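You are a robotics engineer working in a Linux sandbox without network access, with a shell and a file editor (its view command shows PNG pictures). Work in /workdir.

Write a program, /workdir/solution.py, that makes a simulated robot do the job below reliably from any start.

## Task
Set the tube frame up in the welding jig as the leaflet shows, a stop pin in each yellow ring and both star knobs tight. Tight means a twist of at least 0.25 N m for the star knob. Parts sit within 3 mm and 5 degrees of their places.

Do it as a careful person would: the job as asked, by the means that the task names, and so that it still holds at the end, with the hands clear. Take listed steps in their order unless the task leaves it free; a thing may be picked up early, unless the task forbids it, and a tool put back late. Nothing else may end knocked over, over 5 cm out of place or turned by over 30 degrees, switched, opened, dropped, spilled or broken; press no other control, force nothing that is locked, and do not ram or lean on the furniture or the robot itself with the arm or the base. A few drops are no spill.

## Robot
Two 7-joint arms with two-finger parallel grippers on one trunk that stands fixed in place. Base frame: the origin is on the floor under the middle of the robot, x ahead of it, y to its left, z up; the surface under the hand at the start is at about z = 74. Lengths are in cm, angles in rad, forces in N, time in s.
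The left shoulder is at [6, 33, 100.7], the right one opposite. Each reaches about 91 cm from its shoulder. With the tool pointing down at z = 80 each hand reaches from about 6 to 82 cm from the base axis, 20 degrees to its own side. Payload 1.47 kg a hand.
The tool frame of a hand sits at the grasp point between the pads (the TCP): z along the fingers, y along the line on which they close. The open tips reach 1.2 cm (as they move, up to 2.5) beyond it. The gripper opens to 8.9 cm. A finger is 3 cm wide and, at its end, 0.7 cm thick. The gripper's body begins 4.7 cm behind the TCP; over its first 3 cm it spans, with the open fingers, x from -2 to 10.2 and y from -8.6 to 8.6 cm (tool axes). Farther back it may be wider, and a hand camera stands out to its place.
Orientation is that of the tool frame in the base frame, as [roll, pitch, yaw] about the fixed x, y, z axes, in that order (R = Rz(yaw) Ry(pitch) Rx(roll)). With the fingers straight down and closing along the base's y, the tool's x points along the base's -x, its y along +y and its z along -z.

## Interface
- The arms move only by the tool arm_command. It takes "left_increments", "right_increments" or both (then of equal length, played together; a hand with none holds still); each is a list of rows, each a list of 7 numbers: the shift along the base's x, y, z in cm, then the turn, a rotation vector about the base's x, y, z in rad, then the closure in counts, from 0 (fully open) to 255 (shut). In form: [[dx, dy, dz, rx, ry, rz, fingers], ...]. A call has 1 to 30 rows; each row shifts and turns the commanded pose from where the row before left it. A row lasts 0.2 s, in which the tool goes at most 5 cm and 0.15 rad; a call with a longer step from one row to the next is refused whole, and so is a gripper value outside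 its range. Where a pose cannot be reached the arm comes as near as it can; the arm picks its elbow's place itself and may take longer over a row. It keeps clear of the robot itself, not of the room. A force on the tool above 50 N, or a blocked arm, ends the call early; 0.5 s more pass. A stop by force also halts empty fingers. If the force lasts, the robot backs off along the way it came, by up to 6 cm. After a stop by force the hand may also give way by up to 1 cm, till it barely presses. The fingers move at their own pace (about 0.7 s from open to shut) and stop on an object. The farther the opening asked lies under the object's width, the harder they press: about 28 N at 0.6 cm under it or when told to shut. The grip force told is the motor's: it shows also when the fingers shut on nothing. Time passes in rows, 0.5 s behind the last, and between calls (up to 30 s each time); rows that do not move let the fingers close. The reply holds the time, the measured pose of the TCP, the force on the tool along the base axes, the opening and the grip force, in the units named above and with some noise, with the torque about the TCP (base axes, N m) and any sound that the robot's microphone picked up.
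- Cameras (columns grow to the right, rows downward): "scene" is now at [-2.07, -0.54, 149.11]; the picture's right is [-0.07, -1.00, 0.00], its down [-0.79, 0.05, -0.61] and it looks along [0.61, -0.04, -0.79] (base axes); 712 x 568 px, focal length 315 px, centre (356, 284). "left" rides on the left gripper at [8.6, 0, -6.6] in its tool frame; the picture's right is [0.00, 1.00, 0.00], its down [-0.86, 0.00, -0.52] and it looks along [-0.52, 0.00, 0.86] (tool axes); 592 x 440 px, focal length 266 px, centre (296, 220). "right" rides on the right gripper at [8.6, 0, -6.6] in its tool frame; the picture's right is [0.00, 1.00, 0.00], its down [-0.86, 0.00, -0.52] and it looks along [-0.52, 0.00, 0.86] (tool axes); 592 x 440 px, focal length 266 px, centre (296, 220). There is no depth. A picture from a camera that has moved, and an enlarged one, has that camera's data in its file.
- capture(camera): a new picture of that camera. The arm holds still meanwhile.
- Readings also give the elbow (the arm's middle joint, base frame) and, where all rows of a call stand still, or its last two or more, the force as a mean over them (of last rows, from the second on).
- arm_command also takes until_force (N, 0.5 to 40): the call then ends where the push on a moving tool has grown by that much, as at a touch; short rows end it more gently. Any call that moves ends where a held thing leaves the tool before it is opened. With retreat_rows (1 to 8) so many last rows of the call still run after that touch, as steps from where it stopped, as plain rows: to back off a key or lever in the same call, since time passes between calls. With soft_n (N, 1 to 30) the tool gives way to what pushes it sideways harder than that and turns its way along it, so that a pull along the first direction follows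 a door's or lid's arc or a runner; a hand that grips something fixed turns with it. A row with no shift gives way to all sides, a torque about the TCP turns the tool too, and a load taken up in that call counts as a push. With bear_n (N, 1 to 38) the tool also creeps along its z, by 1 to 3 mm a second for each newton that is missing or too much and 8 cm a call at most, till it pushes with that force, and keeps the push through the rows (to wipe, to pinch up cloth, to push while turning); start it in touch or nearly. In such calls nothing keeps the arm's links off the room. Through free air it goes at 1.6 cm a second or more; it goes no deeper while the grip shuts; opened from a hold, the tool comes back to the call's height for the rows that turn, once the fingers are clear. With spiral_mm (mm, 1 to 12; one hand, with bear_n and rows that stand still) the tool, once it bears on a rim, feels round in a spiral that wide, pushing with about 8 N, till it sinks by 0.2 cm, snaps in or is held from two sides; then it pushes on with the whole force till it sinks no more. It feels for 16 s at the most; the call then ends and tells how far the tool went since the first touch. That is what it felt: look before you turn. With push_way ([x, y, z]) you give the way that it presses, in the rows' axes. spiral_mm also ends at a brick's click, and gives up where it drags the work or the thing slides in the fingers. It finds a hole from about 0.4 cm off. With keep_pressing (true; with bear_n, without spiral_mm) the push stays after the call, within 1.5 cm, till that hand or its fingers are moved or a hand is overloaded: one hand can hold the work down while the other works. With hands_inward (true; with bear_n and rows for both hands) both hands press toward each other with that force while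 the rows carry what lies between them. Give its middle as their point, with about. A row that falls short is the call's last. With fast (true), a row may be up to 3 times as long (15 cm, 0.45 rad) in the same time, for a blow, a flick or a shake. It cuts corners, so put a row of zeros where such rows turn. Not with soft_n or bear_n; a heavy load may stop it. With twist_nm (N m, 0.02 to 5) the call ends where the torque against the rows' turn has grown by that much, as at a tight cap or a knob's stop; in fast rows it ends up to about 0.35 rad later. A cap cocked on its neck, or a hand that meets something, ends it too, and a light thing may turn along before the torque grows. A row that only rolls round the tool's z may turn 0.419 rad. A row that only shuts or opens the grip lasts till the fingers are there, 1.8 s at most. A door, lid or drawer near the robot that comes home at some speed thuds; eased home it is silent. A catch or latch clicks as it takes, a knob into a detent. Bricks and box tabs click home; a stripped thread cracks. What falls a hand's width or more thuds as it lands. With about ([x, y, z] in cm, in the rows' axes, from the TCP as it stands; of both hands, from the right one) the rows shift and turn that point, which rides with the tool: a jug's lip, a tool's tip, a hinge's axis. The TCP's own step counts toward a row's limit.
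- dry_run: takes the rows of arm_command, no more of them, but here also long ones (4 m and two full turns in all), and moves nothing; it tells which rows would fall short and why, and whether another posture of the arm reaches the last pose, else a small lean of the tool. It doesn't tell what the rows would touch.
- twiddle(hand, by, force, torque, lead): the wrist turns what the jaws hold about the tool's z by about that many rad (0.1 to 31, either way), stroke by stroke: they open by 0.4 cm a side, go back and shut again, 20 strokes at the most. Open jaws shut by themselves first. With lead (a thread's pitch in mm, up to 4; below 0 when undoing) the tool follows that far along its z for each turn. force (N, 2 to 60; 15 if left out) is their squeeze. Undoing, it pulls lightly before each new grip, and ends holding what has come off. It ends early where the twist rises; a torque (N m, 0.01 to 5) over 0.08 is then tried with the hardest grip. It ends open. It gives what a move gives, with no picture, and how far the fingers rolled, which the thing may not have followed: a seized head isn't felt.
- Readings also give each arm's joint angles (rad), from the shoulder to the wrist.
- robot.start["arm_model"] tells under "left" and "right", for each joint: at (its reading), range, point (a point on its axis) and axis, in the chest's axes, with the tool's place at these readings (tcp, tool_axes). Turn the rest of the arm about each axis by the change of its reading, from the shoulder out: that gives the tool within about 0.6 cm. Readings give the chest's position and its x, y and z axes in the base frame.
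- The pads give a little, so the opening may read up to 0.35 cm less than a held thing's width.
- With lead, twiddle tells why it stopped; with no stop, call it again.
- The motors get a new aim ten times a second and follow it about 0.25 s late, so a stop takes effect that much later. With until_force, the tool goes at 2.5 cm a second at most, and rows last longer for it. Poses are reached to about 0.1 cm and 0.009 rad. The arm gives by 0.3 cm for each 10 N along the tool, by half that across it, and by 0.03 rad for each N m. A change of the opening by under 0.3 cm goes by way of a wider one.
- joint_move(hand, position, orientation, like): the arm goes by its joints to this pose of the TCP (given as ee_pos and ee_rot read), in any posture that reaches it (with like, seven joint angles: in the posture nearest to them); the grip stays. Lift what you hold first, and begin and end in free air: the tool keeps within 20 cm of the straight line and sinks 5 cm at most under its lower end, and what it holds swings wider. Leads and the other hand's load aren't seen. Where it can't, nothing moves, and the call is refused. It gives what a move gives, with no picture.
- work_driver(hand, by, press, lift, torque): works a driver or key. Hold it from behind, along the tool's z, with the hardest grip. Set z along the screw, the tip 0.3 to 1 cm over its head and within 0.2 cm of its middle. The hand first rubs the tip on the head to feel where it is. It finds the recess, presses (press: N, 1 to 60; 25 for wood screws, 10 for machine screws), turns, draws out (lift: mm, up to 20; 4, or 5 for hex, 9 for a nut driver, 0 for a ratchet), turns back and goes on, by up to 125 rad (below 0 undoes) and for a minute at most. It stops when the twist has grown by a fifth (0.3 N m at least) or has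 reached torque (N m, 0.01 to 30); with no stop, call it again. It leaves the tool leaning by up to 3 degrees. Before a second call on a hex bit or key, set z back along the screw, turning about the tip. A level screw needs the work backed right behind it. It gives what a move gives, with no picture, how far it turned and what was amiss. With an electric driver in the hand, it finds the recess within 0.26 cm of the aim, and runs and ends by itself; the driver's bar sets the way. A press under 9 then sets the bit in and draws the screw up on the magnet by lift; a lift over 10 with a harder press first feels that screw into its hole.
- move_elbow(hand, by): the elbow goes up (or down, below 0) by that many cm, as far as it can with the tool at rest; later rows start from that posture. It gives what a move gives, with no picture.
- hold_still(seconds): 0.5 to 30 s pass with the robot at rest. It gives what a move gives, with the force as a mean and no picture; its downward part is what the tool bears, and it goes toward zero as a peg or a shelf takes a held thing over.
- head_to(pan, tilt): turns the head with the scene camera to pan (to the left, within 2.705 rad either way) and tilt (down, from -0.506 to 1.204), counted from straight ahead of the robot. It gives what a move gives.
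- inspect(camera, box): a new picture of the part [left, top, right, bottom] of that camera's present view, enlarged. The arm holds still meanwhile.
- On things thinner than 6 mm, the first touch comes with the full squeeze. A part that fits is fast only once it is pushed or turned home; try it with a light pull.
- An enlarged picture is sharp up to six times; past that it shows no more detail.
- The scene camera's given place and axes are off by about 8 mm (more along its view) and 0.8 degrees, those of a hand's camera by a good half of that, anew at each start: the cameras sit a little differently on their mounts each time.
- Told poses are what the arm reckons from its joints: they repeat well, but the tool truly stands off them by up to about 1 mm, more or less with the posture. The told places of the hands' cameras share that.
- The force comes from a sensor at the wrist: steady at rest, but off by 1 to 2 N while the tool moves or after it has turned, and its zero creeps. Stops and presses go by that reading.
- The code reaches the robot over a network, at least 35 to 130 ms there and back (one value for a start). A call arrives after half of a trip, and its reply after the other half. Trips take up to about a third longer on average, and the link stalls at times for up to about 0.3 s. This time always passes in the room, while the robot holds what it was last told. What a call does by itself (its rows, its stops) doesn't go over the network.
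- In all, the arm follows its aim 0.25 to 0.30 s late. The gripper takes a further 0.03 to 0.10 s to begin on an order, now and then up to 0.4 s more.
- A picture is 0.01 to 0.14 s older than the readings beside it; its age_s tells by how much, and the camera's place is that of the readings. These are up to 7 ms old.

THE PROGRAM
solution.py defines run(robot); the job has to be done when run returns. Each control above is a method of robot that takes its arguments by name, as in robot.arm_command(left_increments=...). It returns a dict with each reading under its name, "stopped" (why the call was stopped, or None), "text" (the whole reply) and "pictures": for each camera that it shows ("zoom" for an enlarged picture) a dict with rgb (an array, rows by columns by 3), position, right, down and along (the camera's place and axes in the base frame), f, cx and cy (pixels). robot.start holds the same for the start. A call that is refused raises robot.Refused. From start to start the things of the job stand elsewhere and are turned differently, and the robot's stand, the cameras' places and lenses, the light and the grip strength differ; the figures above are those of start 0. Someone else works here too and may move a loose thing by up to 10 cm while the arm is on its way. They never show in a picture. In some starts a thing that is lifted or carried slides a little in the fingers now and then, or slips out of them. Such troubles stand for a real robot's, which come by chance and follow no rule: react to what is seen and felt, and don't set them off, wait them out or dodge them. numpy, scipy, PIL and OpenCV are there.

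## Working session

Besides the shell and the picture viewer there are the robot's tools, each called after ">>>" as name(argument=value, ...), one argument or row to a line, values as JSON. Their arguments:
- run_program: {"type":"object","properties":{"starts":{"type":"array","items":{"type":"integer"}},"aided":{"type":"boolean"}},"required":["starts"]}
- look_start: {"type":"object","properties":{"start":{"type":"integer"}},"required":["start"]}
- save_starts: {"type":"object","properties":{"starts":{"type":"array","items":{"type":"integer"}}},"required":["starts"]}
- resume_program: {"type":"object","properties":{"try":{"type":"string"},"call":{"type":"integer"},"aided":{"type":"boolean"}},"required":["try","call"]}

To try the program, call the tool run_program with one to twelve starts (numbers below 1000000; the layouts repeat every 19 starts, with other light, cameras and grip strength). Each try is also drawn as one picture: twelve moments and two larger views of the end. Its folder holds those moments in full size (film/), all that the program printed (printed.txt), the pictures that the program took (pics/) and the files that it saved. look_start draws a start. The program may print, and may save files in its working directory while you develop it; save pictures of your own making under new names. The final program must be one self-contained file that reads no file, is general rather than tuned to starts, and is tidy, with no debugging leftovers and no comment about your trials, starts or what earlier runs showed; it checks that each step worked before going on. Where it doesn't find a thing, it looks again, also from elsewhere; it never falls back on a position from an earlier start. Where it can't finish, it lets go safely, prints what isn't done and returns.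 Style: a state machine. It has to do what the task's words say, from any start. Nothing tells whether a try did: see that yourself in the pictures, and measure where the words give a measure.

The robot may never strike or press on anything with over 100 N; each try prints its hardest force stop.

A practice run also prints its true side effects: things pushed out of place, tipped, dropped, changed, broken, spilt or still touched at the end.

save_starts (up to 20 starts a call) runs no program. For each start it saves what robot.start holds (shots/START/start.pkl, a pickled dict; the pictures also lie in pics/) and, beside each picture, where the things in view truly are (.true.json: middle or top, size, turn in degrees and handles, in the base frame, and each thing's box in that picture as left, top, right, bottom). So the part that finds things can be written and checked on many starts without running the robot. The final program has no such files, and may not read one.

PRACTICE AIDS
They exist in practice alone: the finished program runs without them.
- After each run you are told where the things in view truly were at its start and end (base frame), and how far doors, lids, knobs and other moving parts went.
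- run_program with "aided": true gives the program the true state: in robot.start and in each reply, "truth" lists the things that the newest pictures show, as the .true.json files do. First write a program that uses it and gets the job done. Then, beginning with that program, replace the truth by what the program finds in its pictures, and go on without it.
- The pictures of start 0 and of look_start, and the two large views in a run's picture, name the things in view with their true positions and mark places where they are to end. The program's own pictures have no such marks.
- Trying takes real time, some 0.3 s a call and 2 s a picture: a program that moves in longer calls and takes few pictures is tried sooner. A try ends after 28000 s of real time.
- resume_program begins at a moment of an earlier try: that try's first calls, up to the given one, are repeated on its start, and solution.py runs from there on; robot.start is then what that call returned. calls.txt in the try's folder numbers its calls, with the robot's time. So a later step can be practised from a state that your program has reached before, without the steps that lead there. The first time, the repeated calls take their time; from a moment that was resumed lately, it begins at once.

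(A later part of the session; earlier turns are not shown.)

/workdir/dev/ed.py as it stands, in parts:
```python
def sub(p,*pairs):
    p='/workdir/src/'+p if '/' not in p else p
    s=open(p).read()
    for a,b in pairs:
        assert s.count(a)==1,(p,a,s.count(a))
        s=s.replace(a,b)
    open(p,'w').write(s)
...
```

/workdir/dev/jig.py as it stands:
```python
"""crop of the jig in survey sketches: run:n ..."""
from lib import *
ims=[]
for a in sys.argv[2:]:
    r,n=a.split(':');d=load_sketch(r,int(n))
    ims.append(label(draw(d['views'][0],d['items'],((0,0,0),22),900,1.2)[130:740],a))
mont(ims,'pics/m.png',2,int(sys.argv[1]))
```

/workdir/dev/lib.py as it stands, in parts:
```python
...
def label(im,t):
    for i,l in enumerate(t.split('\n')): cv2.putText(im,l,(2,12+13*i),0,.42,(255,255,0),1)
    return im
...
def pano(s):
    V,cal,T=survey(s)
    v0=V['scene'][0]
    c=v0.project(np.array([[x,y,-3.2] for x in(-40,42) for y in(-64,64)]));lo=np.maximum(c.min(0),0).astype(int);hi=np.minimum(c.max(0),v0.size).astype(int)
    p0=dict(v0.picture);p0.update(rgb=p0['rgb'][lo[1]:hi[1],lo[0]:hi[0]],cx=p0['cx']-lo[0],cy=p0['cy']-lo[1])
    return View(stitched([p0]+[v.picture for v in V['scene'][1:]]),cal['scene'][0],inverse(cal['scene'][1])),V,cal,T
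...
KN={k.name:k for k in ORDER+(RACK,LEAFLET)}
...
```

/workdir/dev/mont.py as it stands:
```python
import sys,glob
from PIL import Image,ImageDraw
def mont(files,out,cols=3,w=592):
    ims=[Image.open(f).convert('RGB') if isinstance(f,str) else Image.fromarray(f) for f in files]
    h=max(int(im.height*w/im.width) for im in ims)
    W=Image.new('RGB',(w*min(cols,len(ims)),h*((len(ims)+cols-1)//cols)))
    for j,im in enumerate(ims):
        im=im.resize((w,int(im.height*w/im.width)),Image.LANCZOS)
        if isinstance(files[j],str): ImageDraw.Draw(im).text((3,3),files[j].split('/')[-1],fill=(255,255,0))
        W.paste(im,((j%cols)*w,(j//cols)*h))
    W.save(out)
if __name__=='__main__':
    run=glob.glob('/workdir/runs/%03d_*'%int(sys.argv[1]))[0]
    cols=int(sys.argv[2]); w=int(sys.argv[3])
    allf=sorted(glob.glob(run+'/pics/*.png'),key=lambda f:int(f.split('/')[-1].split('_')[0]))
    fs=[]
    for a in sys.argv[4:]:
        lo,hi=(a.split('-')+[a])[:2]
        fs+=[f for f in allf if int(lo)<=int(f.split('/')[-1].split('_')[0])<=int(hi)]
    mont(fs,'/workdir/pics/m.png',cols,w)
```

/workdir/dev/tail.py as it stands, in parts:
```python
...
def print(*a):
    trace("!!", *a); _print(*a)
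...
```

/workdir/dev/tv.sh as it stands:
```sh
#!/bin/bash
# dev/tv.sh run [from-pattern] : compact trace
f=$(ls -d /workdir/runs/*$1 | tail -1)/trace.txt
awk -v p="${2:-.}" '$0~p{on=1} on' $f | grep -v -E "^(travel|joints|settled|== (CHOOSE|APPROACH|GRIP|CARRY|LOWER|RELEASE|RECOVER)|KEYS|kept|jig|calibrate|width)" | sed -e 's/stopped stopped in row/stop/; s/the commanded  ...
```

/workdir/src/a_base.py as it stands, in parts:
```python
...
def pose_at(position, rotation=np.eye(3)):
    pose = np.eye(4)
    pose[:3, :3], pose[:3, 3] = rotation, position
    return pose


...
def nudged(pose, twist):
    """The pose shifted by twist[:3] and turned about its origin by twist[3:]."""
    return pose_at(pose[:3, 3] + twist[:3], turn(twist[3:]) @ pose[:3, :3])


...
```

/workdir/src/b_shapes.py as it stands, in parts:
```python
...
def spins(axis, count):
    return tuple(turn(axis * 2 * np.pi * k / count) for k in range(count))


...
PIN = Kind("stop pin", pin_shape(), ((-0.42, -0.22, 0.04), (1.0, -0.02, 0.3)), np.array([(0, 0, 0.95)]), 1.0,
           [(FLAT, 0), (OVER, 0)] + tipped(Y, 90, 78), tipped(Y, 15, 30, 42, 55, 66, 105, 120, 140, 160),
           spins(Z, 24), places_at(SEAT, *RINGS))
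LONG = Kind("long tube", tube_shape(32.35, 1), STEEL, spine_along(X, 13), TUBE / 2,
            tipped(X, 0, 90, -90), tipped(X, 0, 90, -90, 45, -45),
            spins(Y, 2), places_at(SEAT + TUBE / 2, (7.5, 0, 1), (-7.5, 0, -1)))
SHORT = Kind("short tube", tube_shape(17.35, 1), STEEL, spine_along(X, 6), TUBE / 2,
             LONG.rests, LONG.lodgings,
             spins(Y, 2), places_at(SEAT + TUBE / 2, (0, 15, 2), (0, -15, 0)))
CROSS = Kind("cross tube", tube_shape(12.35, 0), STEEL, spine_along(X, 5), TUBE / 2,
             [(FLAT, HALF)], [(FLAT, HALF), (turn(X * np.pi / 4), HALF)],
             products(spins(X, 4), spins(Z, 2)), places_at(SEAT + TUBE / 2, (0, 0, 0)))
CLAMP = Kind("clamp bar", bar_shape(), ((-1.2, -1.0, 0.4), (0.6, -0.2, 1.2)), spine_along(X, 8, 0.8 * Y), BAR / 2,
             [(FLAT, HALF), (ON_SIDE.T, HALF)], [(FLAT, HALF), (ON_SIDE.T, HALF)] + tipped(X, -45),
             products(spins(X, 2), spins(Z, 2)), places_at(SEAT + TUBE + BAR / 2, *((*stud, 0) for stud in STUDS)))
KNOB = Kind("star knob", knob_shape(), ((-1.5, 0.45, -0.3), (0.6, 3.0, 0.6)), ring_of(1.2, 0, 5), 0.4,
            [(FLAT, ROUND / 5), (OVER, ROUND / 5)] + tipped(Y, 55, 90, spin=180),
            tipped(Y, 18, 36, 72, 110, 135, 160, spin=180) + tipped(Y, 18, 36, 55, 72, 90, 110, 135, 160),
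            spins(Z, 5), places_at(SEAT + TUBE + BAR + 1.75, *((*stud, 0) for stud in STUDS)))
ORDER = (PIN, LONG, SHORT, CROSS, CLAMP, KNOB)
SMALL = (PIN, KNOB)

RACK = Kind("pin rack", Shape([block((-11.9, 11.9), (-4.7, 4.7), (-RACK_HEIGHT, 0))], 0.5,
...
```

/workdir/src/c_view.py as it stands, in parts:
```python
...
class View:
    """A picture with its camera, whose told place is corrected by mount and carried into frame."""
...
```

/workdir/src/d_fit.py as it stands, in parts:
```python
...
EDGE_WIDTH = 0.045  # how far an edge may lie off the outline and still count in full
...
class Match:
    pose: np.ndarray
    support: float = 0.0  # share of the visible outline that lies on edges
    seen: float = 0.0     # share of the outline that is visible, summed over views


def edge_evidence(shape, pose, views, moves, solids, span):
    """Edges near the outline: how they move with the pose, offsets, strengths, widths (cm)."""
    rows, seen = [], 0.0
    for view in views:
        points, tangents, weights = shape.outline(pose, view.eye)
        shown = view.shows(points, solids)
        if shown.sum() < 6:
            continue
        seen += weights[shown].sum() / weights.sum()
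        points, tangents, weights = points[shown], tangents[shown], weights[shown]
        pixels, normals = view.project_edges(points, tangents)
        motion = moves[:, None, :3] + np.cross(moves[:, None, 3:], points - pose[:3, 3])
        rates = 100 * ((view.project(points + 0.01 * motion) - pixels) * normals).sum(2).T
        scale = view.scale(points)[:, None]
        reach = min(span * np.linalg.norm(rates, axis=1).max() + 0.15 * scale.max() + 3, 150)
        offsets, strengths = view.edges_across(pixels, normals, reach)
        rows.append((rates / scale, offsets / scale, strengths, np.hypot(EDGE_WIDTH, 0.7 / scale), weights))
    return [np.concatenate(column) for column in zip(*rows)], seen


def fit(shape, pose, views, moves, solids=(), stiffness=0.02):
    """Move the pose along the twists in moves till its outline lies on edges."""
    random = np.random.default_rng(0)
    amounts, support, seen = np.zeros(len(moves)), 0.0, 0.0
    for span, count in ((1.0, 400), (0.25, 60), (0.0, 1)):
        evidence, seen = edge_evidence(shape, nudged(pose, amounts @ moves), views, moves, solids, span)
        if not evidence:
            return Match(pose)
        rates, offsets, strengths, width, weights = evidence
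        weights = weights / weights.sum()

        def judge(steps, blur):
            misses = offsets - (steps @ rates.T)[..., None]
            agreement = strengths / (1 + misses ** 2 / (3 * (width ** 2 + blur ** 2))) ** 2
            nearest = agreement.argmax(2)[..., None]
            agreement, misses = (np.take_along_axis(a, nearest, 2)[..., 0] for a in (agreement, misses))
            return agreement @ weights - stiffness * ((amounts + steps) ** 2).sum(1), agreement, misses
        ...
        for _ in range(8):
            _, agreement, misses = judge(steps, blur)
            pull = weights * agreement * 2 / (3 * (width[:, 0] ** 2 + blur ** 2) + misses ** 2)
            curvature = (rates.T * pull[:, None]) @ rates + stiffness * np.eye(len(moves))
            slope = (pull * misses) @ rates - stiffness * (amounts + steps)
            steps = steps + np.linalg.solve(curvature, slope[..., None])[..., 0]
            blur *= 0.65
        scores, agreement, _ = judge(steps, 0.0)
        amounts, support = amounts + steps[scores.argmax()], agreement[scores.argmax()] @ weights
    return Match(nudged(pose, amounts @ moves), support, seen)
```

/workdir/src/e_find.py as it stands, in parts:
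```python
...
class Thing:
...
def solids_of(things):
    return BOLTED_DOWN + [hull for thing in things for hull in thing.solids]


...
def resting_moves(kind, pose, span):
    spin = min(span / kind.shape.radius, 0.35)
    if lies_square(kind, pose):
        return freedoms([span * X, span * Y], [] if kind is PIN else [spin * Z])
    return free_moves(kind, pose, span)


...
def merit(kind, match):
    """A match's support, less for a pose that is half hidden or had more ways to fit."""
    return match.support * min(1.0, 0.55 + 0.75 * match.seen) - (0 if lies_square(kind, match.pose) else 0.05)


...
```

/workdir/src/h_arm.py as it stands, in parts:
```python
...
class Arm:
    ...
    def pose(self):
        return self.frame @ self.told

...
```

View /workdir/pics/m.png

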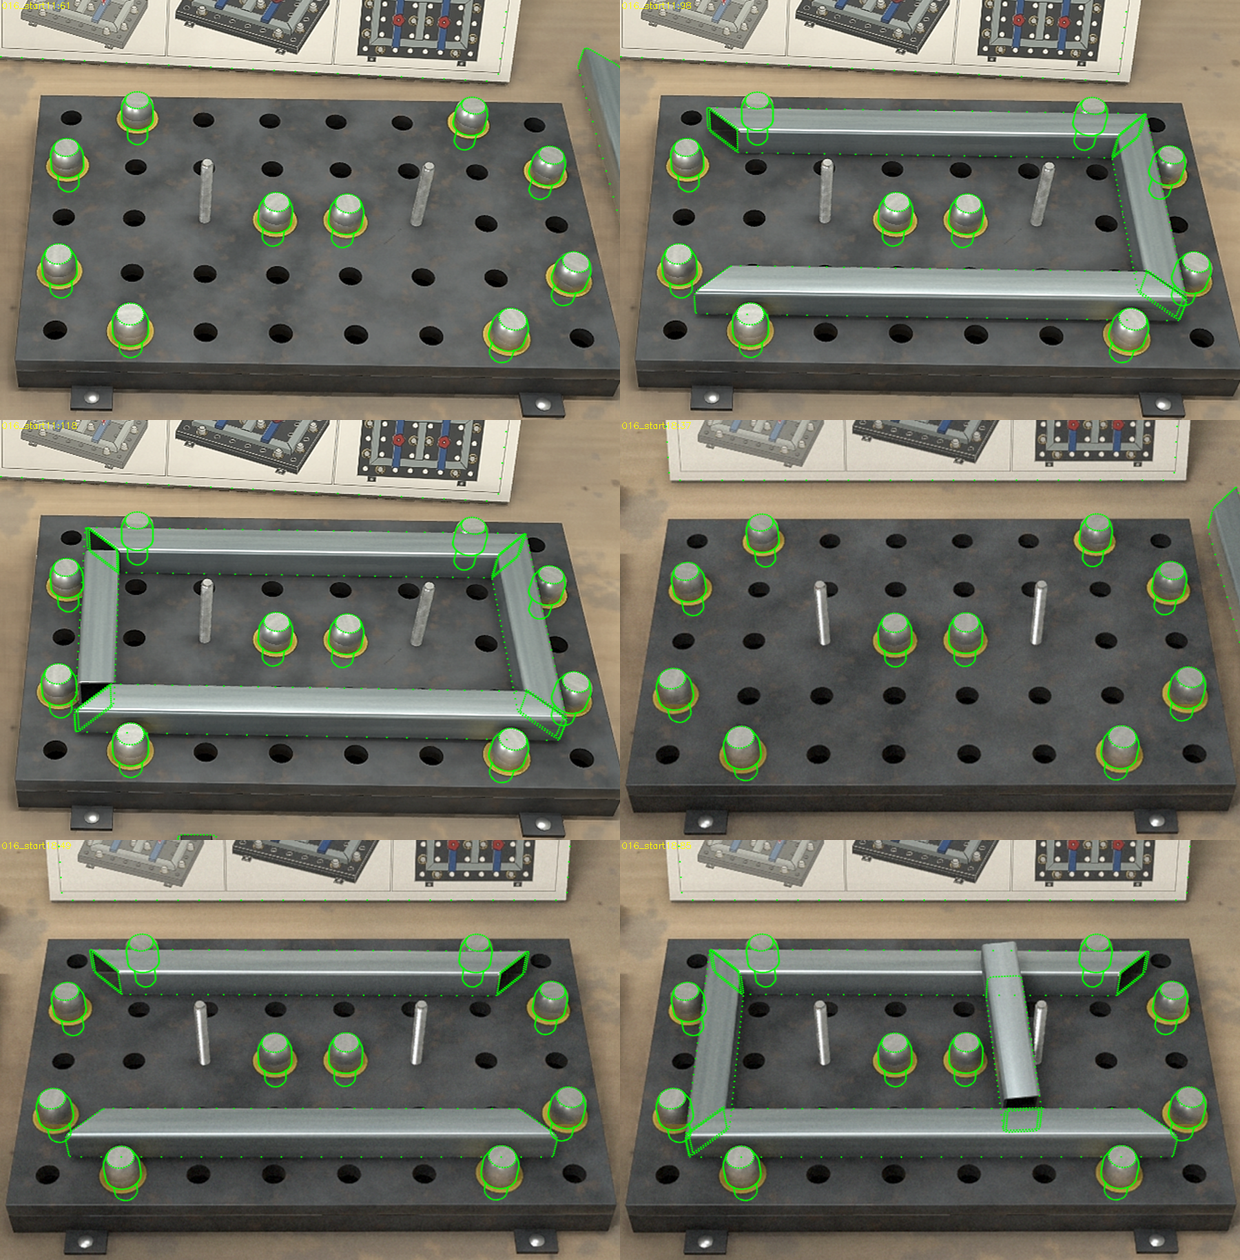

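```bash
cd /workdir && W=135 dev/tv.sh 016_start18 "TEST DROP short" | grep -v -E "^hold|^found|^stop|sketch.*(hold|rests)" | head -84; for r in 11 18 6; do grep -E "^kept (long|short|cross|clamp)" runs/016_start$r/trace.txt | awk '{printf "%s%d,%d:%s ", substr($2,1,1), substr($4,2), $5, $7}' | cut -c1-500; echo; done
```

```text
!! carry: TEST DROP short tube[-0.20 -22.47 5.44]
== SURVEY 762.20
sketch 49 survey
move short tube right 0.61 True [-13.72 -50.62 -2.00] [0 0 1.00] to [0 -15.00 1.15] [0 0 1.00]
examined [0.11 -0.02 0 0 0 0.99] 0.09 1.00
sketch 50 examine
sketch 51 around
around [-13.72 -50.62 -2.00] ([-12.55 -45.18 -2.00] [0 0 1.00] 0.73)
!! approach: the short tube is not where it was seen
== SURVEY 789.50
sketch 52 survey
move short tube right 0.61 True [-12.53 -45.13 -2.00] [0 0 1.00] to [0 -15.00 1.15] [0 0 1.00]
examined [-0.05 0.01 0 0 0 0.07] 0.76 1.00
sketch 53 examine
grip 0.31 (4.10 4.10) [0 0 1.58] [0 0 -1.00] [0 0 -1.00]
lowered short tube 0 stay -0.13 [-1.10 -0.30 2.90] [0.09 -0.01 0.06 -0.29 -0.21 0.02]
rests short tube [-0.04 -0.03 -0.11 0 0 -0.03] 0.70 1.21
move short tube right 20.04 False [-0.40 -26.01 -2.00] [0.16 0.99 0] to [-24.00 1.00 -1.64] [0.41 -0.41 0.82]
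examined [-0.03 -0.01 0 0 0 -0.17] 0.80 1.00
sketch 56 examine
grip 20.04 (4.10 3.00) [0 2.78 0] [0 0 -1.00] [0.58 -0.58 -0.58]
lowered short tube 0 stay 0.18 [0 0 -1.80] [0.08 0.03 0.19 0.35 0.38 0.03]
move short tube left 0.85 True [-24.62 1.62 -2.00] [0 0 -1.00] to [0 15.00 1.15] [0 0 1.00]
examined [-0.06 0.23 0 0 0 0.30] 0.27 1.00
sketch 58 examine
sketch 59 around
around [-24.62 1.62 -2.00] ([-22.84 -0.15 -2.11] [0.70 -0.71 0.01] 0.49)
move short tube left 20.60 False [-22.84 -0.15 -2.11] [0.70 -0.71 0.01] to [-27.00 16.00 -1.64] [0.41 0.41 0.82]
examined [0 0.08 0 0 0 0.68] 0.68 1.00
sketch 60 examine
grip 20.41 (4.10 3.00) [0 2.78 0] [0.02 0.01 -1.00] [0.58 0.58 -0.58]
lowered short tube 0 stay 0.19 [0 -0.10 -1.60] [-0.05 -0.02 0.20 0.10 -0.01 0.16]
move short tube left 0.59 True [-27.62 15.38 -2.00] [0 0 1.00] to [0 15.00 1.15] [0 0 1.00]
examined [-0.30 0.07 0 0 0 -1.04] 0.23 1.00
sketch 62 examine
sketch 63 around
around [-27.62 15.38 -2.00] ([-26.03 17.02 -2.00] [-0.71 -0.70 0] 0.53)
move short tube left 20.17 False [-26.03 17.02 -2.00] [-0.71 -0.70 0] to [-26.00 1.00 -1.64] [0 0.58 0.82]
examined [-0.03 -0.04 0 0 0 0.08] 0.66 1.00
sketch 64 examine
grip 20.17 (4.10 3.00) [1.50 2.78 0] [0 0 -1.00] [0 0.82 -0.58]
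lowered short tube 0 stay 0.20 [-0.20 -0.20 -1.70] [-0.01 0 0.11 0.22 0 0.04]
move short tube left 0.38 True [-26.00 0.13 -2.00] [0 0 -1.00] to [0 15.00 1.15] [0 0 1.00]
examined [-0.11 -0.19 0 0 0 -0.21] 0.66 1.00
sketch 66 examine
grip 0.38 (4.10 4.10) [0 0 -1.58] [0 0 -1.00] [0 0 -1.00]
lowered short tube 0 stay -0.13 [-0.20 0.70 1.90] [0.03 -0.05 0.05 -0.01 -0.48 0.08]
rests short tube [-0.01 -0.07 0.14 0 0 0.15] 0.54 1.32
move cross tube right 1.98 True [13.49 -43.73 -2.00] [0 0 1.00] to [0 0 1.15] [0 0 1.00]
examined [-0.01 -0.02 0 0 0 -0.18] 0.84 1.00
sketch 69 examine
grip 1.68 (4.10 4.10) [-3.40 0 1.58] [0 0 -1.00] [0 0 -1.00]
!! carry: TEST DROP cross tube[-1.13 -5.99 9.93]
== SURVEY 1025.70
sketch 70 survey
move short tube right 20.10 False [0.07 -15.01 1.15] [0 1.00 0] to [-24.00 1.00 -1.64] [-0.41 0.41 0.82]
examined [-0.14 -0.04 0 0 0 0.06] 0.64 0.89
sketch 71 examine
grip 19.80 (4.10 3.00) [0 -2.78 0] [0 0 -1.00] [-0.58 0.58 -0.58]
lowered short tube 0 stay 0.33 [0.10 0.10 -1.80] [-0.01 -0.01 0.35 0.17 -0.11 0.20]
move short tube right 0.31 True [-23.38 0.38 -2.00] [0 0 1.00] to [0 -15.00 1.15] [0 0 1.00]
examined [-0.02 -0.56 0 0 0 0.37] 0.40 1.00
sketch 73 examine
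sketch 74 around
around [-23.38 0.38 -2.00] ([-23.06 0.08 -2.00] [-0.70 0.72 0] 0.52)
move short tube right 19.80 False [-23.06 0.08 -2.00] [-0.70 0.72 0] to [-26.00 7.00 -1.64] [0.41 -0.41 0.82]
examined [-0.04 0.07 0 0 0 0.86] 0.69 1.00
sketch 75 examine
grip 19.80 (4.10 3.00) [0 2.78 0] [0 0 -1.00] [0.58 -0.58 -0.58]
lowered short tube 0 stay 0.17 [0 0 -2.00] [0.06 0.05 0.16 0.07 -0.05 -0.08]
short [0.68 -0.68 -0.66 0 0 0] [1.21 0.77 0.20 1.62 -0.87 1.54 1.02]
!! release: the right arm fell short
== SURVEY 1114.30
sketch 77 survey
move short tube right 20.10 False [-24.86 5.92 -2.00] [-0.71 0.70 0] to [-24.00 -12.00 -1.64] [0.41 -0.41 0.82]
examined [0.04 -0.03 0 0 0 -0.01] 0.67 1.00
sketch 78 examine
grip 19.80 (4.10 3.00) [0 2.78 0] [0 0 -1.00] [0.58 -0.58 -0.58]
lowered short tube 0 stay 0.19 [0.10 -0.20 -1.90] [-0.03 -0.02 0.27 -0.08 -0.15 -0.04]
move short tube right 0.31 True [-24.62 -11.38 -2.00] [0 0 -1.00] to [0 -15.00 1.15] [0 0 1.00]
examined [-0.06 -0.05 0 0 0 -0.62] 0.28 1.00
sketch 80 examine
sketch 81 around
around [-24.62 -11.38 -2.00] ([-22.93 -13.10 -2.00] [0.71 -0.70 0] 0.50)
l-7,0:0.84 l7,0:0.64 l-7,0:0.88 l7,0:0.66 s0,-14:0.71 l-7,0:0.88 l7,0:0.66 s0,-14:0.72 l-7,0:0.88 l7,0:0.66 s0,-14:0.73 l-7,0:0.82 l7,0:0.71 s0,-14:0.70 s0,15:0.63 l-7,0:0.81 l7,0:0.71 s0,-14:0.70 s0,15:0.63 l-7,0:0.80 l7,0:0.70 s0,-14:0.71 s0,15:0.63 l-7,0:0.87 l7,0:0.71 s0,-14:0.71 s0,15:0.63 l-7,0:0.86 l7,0:0.71 s0,-14:0.71 s0,15:0.64 l-7,0:0.87 l7,0:0.71 s0,-14:0.70 s0,15:0.63 l-7,0:0.87 l7,0:0.71 s0,-14:0.72 s0,15:0.63 l-7,0:0.86 l7,0:0.71 s0,-14:0.71 s0,15:0.63 l-7,0:0.87 l7,0:0.72 s0,-14:

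l7,0:0.53 l-7,0:0.78 l7,0:0.52 l-7,0:0.77 l7,0:0.58 l-7,0:0.66 s0,-15:0.73 s0,14:0.47 l7,0:0.56 l-7,0:0.68 s0,14:0.47 l7,0:0.55 l-7,0:0.68 s0,14:0.47 l7,0:0.59 l-7,0:0.73 s0,15:0.34 s0,-14:0.45 c0,0:0.54 l7,0:0.48 s0,14:0.57 s0,-15:0.49 l-7,0:0.72 l7,0:0.35 s0,-15:0.36 l7,0:0.35 s0,-15:0.37 l7,0:0.36 s0,-15:0.37 l7,0:0.36 s0,-15:0.36 l7,0:0.37 s0,-15:0.37 l7,0:0.35 s0,-15:0.58 l7,0:0.31 l7,0:0.31 l7,0:0.31 l7,0:0.30 l7,0:0.31 l7,0:0.31 l7,0:0.31 l7,0:0.31 l7,0:0.30 

l7,0:0.61 l7,0:0.61 l7,0:0.61 l7,0:0.61 l7,0:0.61 l7,0:0.62 l-7,0:0.83 l7,0:0.76 l-7,0:0.83 s0,15:0.57 s0,-15:0.84 l7,0:0.71 l-7,0:0.88 s0,15:0.53 s0,-15:0.77 l7,0:0.66 l-7,0:0.88 s0,15:0.52 s0,-15:0.76 c0,0:0.80 l-7,0:0.82 s0,15:0.53 s0,-15:0.85 c0,0:0.75 l-7,0:0.81 s0,15:0.59 s0,-15:0.84 c0,0:0.78 l7,0:0.76 l-7,0:0.81 s0,14:0.57 s0,-15:0.84 c0,0:0.78 l7,0:0.70 l-7,0:0.82 s0,14:0.57 s0,-15:0.85 c0,0:0.74 l7,0:0.71 c0,-7:0.75 c0,7:0.83 
```

```bash
cd /workdir && python3 dev/jig.py 620 016_start18:70 016_start18:77 016_start18:104 016_start18:113; python3 - <<'E'
import pickle,numpy as np
D={}
for s in range(19):
    for n,p,su in pickle.load(open(f'/workdir/data/found{s}.pkl','rb')): D.setdefault(n,[]).append(su)
for n,v in D.items(): print(n,np.percentile(v,[0,5,25,50,100]).round(2))
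E
```

```text
leaflet [0.59 0.62 0.64 0.66 0.7 ]
pin rack [0.61 0.62 0.66 0.67 0.71]
star knob [0.59 0.61 0.65 0.67 0.77]
clamp bar [0.68 0.7  0.78 0.84 0.88]
long tube [0.67 0.67 0.69 0.74 0.8 ]
short tube [0.51 0.66 0.7  0.74 0.89]
cross tube [0.49 0.63 0.7  0.74 0.8 ]
stop pin [0.42 0.5  0.55 0.61 0.77]
```

View /workdir/pics/m.png

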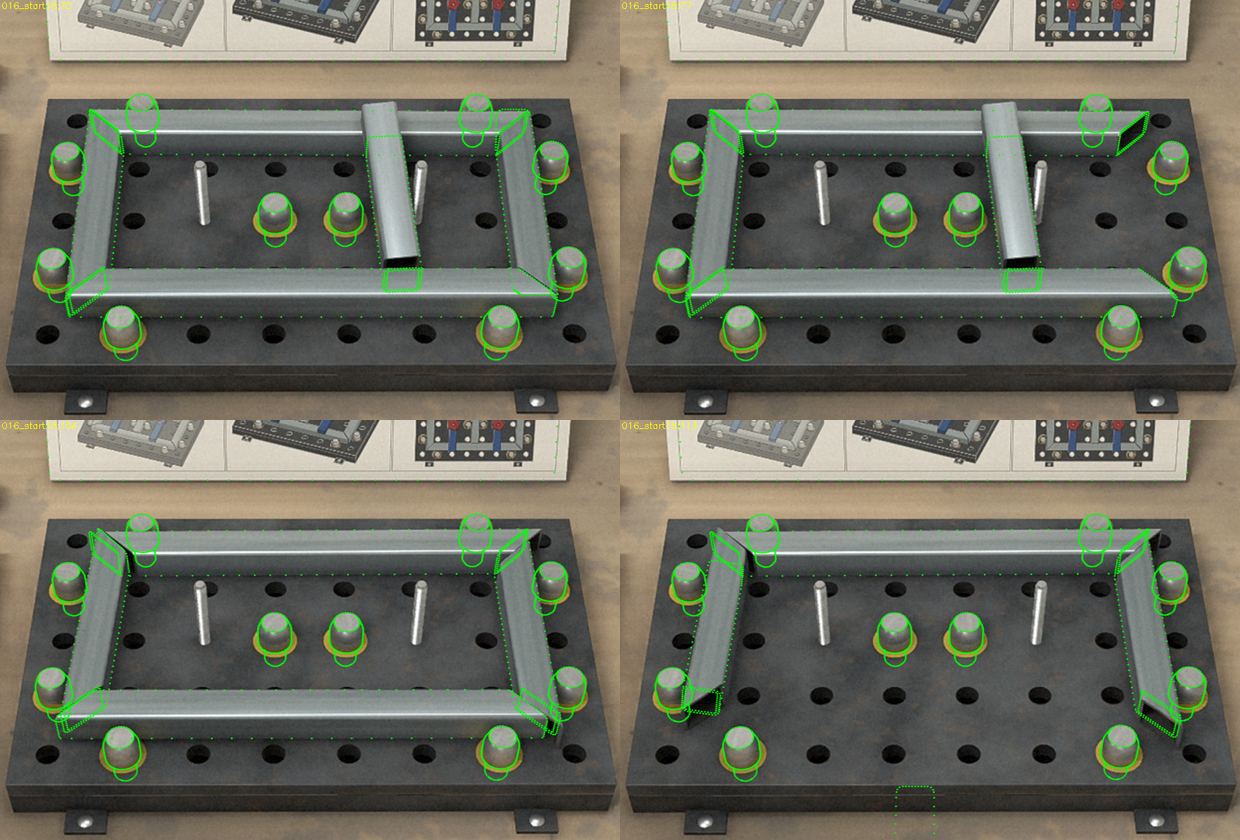

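```bash
cd /workdir && grep -c head_to runs/01[56]*/calls.txt | tr '\n' ' '; ls runs/016_start6/pics | head -8; cat runs/01[456]*/trace.txt | grep "^lowered" | awk '{print $2,$3,$4}' | sort | uniq -c | tr '\n' ';'; cat > dev/t.py <<'E'
from lib import *
import json
from PIL import Image
fs=sorted(glob.glob('runs/016_start6/pics/*.png'))[:7]
ims=[]
for f in fs:
    if 'zoom' in f or 'scene' in f:
        im=np.array(Image.open(f).convert('RGB'));v=View(dict(rgb=im,right=X,down=Y,along=Z,position=X,f=1,cx=1,cy=1))
        m=im.copy();m[v.yellow]=(255,0,255);ims.append(label(m,f[-14:]))
mont(ims[-4:],'pics/m.png',2,600)
E
python3 dev/t.py
```

```text
runs/015_start0/calls.txt:1 runs/015_start1/calls.txt:1 runs/015_start10/calls.txt:1 runs/015_start12/calls.txt:1 runs/015_start2/calls.txt:1 runs/015_start3/calls.txt:1 runs/015_start4/calls.txt:1 runs/015_start5/calls.txt:1 runs/015_start6/calls.txt:2 runs/015_start7/calls.txt:1 runs/015_start8/calls.txt:11 runs/015_start9/calls.txt:1 runs/016_start11/calls.txt:1 runs/016_start15/calls.txt:1 runs/016_start18/calls.txt:1 runs/016_start6/calls.txt:2 000_left.json
000_left.png
000_right.json
000_right.png
000_scene.json
000_scene.png
005_scene.json
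005_scene.png
     26 clamp bar 0;     34 cross tube 0;     20 cross tube 1;     18 cross tube 2;     17 cross tube 3;     63 long tube 0;     22 long tube 1;     22 long tube 2;     22 long tube 3;     46 short tube 0;     24 star knob 0;      8 star knob 1;    269 stop pin 0;      3 stop pin 1;
```

View /workdir/pics/m.png

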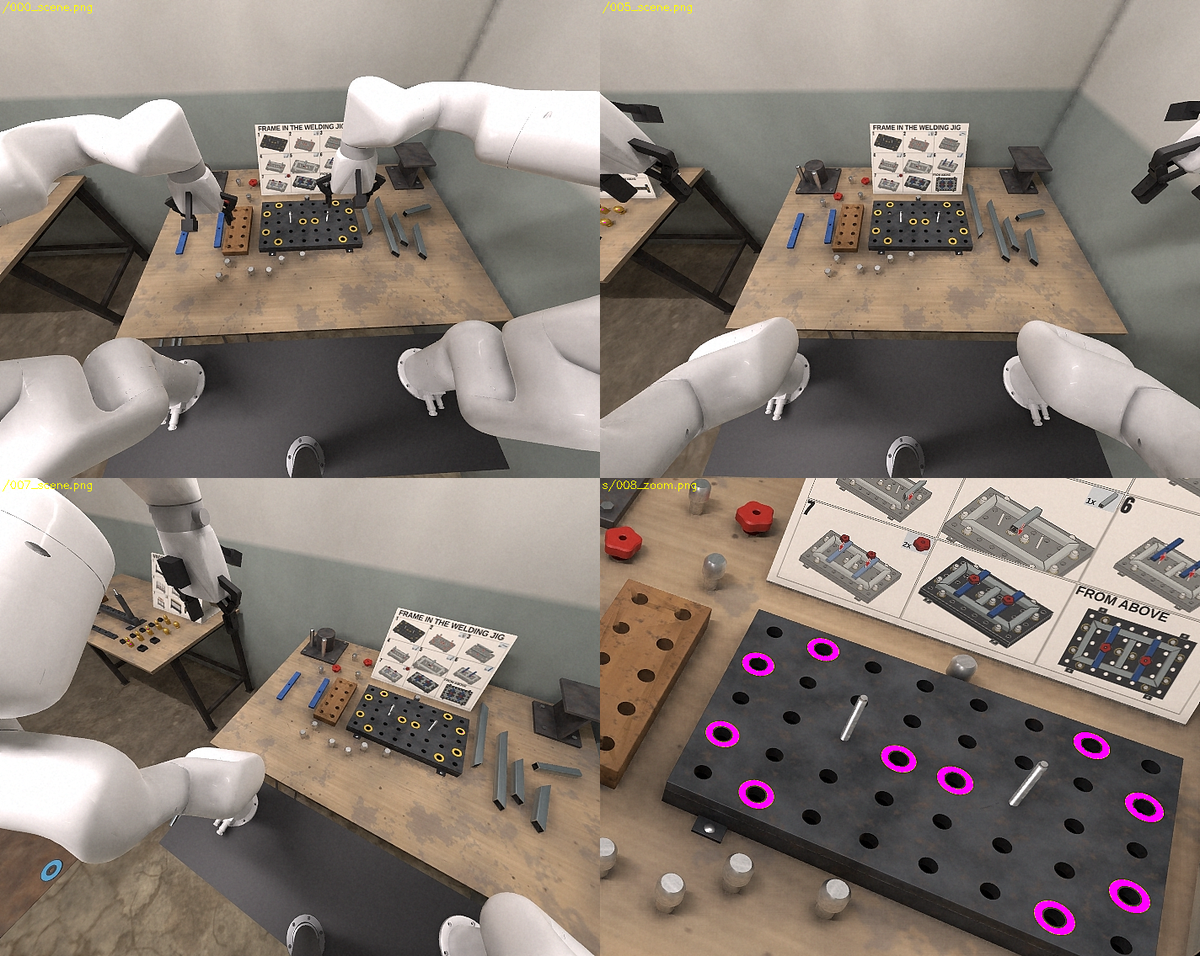

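```bash
cd /workdir && cat > /tmp/e.py <<'E'
import sys;sys.path.insert(0,'dev')
from ed import *
sub('d_fit.py',('''    seen: float = 0.0     # share of the outline that is visible, summed over views
''','''    seen: float = 0.0     # share of the outline that is visible, summed over views
    ends: float = 0.0     # of a long thing, the support of the worse end
'''),('''offsets, strengths, widths (cm)."""''','''offsets, strengths, widths, weights and ends."""'''),
('''        rows.append((rates / scale, offsets / scale, strengths, np.hypot(EDGE_WIDTH, 0.7 / scale), weights))
''','''        lengthwise = (points - pose[:3, 3]) @ pose[:3, 0]
        ends = np.sign(lengthwise) * (abs(lengthwise) > 3) * (abs(tangents @ pose[:3, 0]) < 0.95)
        rows.append((rates / scale, offsets / scale, strengths, np.hypot(EDGE_WIDTH, 0.7 / scale), weights, ends))
'''),('''    amounts, support, seen = np.zeros(len(moves)), 0.0, 0.0
''','''    amounts = np.zeros(len(moves))
'''),('rates, offsets, strengths, width, weights = evidence','rates, offsets, strengths, width, weights, ends = evidence'),
('''        amounts, support = amounts + steps[scores.argmax()], agreement[scores.argmax()] @ weights
    return Match(nudged(pose, amounts @ moves), support, seen)''','''        amounts, agreement = amounts + steps[scores.argmax()], agreement[scores.argmax()]
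    support = agreement @ weights
    at_ends = np.array([weights * (ends == end) for end in (-1, 1)])
    worse_end = ((at_ends @ agreement + 0.02 * support) / (at_ends.sum(1) + 0.03)).min()
    return Match(nudged(pose, amounts @ moves), support, seen, worse_end)'''))
sub('e_find.py',('''    """A match's support, less for a pose that is half hidden or had more ways to fit."""
    return match.support * min''','''    """A match's support, less for a pose that has a poor end, is half hidden or had more ways to fit."""
    support = (match.support + match.ends) / 2 if kind in SLENDER else match.support
    return support * min'''))
sub('b_shapes.py',('SMALL = (PIN, KNOB)\n','SMALL, SLENDER = (PIN, KNOB), (LONG, SHORT, CROSS, CLAMP)\n'))
E
python3 /tmp/e.py; cat > dev/t.py <<'E'
from lib import *
cv2.setNumThreads(1)
for s in map(int,sys.argv[1:]):
    v=pano(s)[0];th=[Thing(KN[n],P,su) for n,P,su in pickle.load(open(f'data/found{s}.pkl','rb'))];o='%d'%s
    for t in th:
        if t.kind in SLENDER:
            so=solids_of(x for x in th if x is not t)
            m=fit(t.kind.shape,t.pose,[v],resting_moves(t.kind,t.pose,.3),so);o+=' %s %.2f/%.2f'%(t.kind.name[:2],m.support,m.ends)
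            if t.kind in(LONG,SHORT):
                r=max((fit(t.kind.shape,t.pose@pose_at(0,R),[v],resting_moves(t.kind,t.pose,.4),so) for R in spins(X,4)[1:]),key=lambda m:m.support+m.ends);o+='(%.2f/%.2f)'%(r.support,r.ends)
    print(o.replace('0.','.'))
E
bash dev/par.sh dev/t.py
```

```text
0 cl .84/.63 cl .77/.43 lo .73/.63(.52/.09) lo .70/.63(.53/.11) sh .84/.76(.51/.11) sh .66/.58(.50/.09) cr .67/.60
1 cl .86/.68 cl .86/.59 lo .79/.70(.58/.10) lo .76/.65(.59/.18) sh .75/.62(.48/.11) sh .72/.62(.57/.10) cr .72/.56
2 cl .89/.67 cl .78/.67 lo .80/.68(.59/.08) lo .77/.66(.57/.09) sh .76/.66(.55/.09) sh .75/.66(.59/.10) cr .73/.65
3 cl .74/.65 cl .69/.65 lo .69/.65(.50/.13) lo .69/.63(.47/.10) sh .72/.61(.43/.12) sh .67/.60(.55/.13) cr .68/.58
4 cl .83/.56 cl .79/.64 lo .78/.65(.59/.10) lo .77/.70(.56/.08) sh .83/.81(.51/.14) sh .76/.59(.60/.11) cr .65/.59
5 cl .79/.62 cl .74/.62 lo .78/.68(.56/.15) lo .77/.63(.60/.11) sh .76/.63(.50/.11) sh .72/.59(.69/.10) cr .75/.62
6 cl .85/.60 cl .78/.65 lo .73/.64(.48/.12) lo .72/.68(.51/.08) sh .74/.67(.52/.10) sh .71/.65(.50/.12) cr .75/.57
7 cl .87/.65 cl .85/.66 lo .71/.60(.57/.12) lo .69/.63(.51/.08) sh .69/.61(.51/.17) sh .70/.65(.51/.12) cr .75/.67
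8 cl .81/.66 cl .76/.67 lo .68/.59(.51/.09) lo .67/.61(.46/.08) sh .72/.67(.49/.11) sh .51/.10(.49/.11) cr .49/.15
9 cl .83/.62 cl .77/.48 lo .77/.66(.55/.09) lo .75/.63(.58/.10) sh .75/.63(.57/.12) sh .72/.58(.62/.11) cr .76/.63
10 cl .86/.64 cl .68/.62 lo .75/.64(.55/.11) lo .73/.69(.50/.12) sh .85/.73(.57/.14) sh .74/.57(.61/.19) cr .75/.55
11 cl .86/.68 cl .84/.71 lo .76/.72(.48/.15) lo .70/.65(.46/.08) sh .74/.66(.51/.07) sh .64/.59(.59/.35) cr .74/.53
12 cl .84/.62 cl .70/.63 lo .74/.67(.51/.09) lo .69/.60(.52/.12) sh .85/.81(.47/.13) sh .73/.60(.46/.14) cr .71/.57
13 cl .84/.57 cl .76/.65 lo .69/.64(.46/.12) lo .67/.62(.48/.13) sh .68/.59(.59/.12) sh .66/.62(.50/.10) cr .73/.58
14 cl .86/.62 cl .84/.61 lo .78/.67(.59/.09) lo .75/.67(.54/.09) sh .77/.68(.59/.12) sh .73/.61(.64/.11) cr .74/.64
15 cl .85/.61 cl .85/.58 lo .80/.66(.58/.16) lo .76/.62(.59/.08) sh .89/.77(.58/.12) sh .80/.71(.62/.16) cr .80/.62
16 cl .87/.63 cl .84/.66 lo .80/.70(.58/.08) lo .77/.63(.60/.16) sh .87/.69(.59/.12) sh .78/.68(.57/.10) cr .77/.57
17 cl .85/.63 cl .84/.61 lo .75/.66(.54/.11) lo .73/.65(.51/.08) sh .88/.82(.50/.11) sh .84/.76(.46/.22) cr .76/.57
18 cl .84/.61 cl .76/.59 lo .69/.61(.52/.12) lo .67/.62(.46/.07) sh .70/.65(.48/.12) sh .69/.61(.47/.08) cr .68/.52
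```

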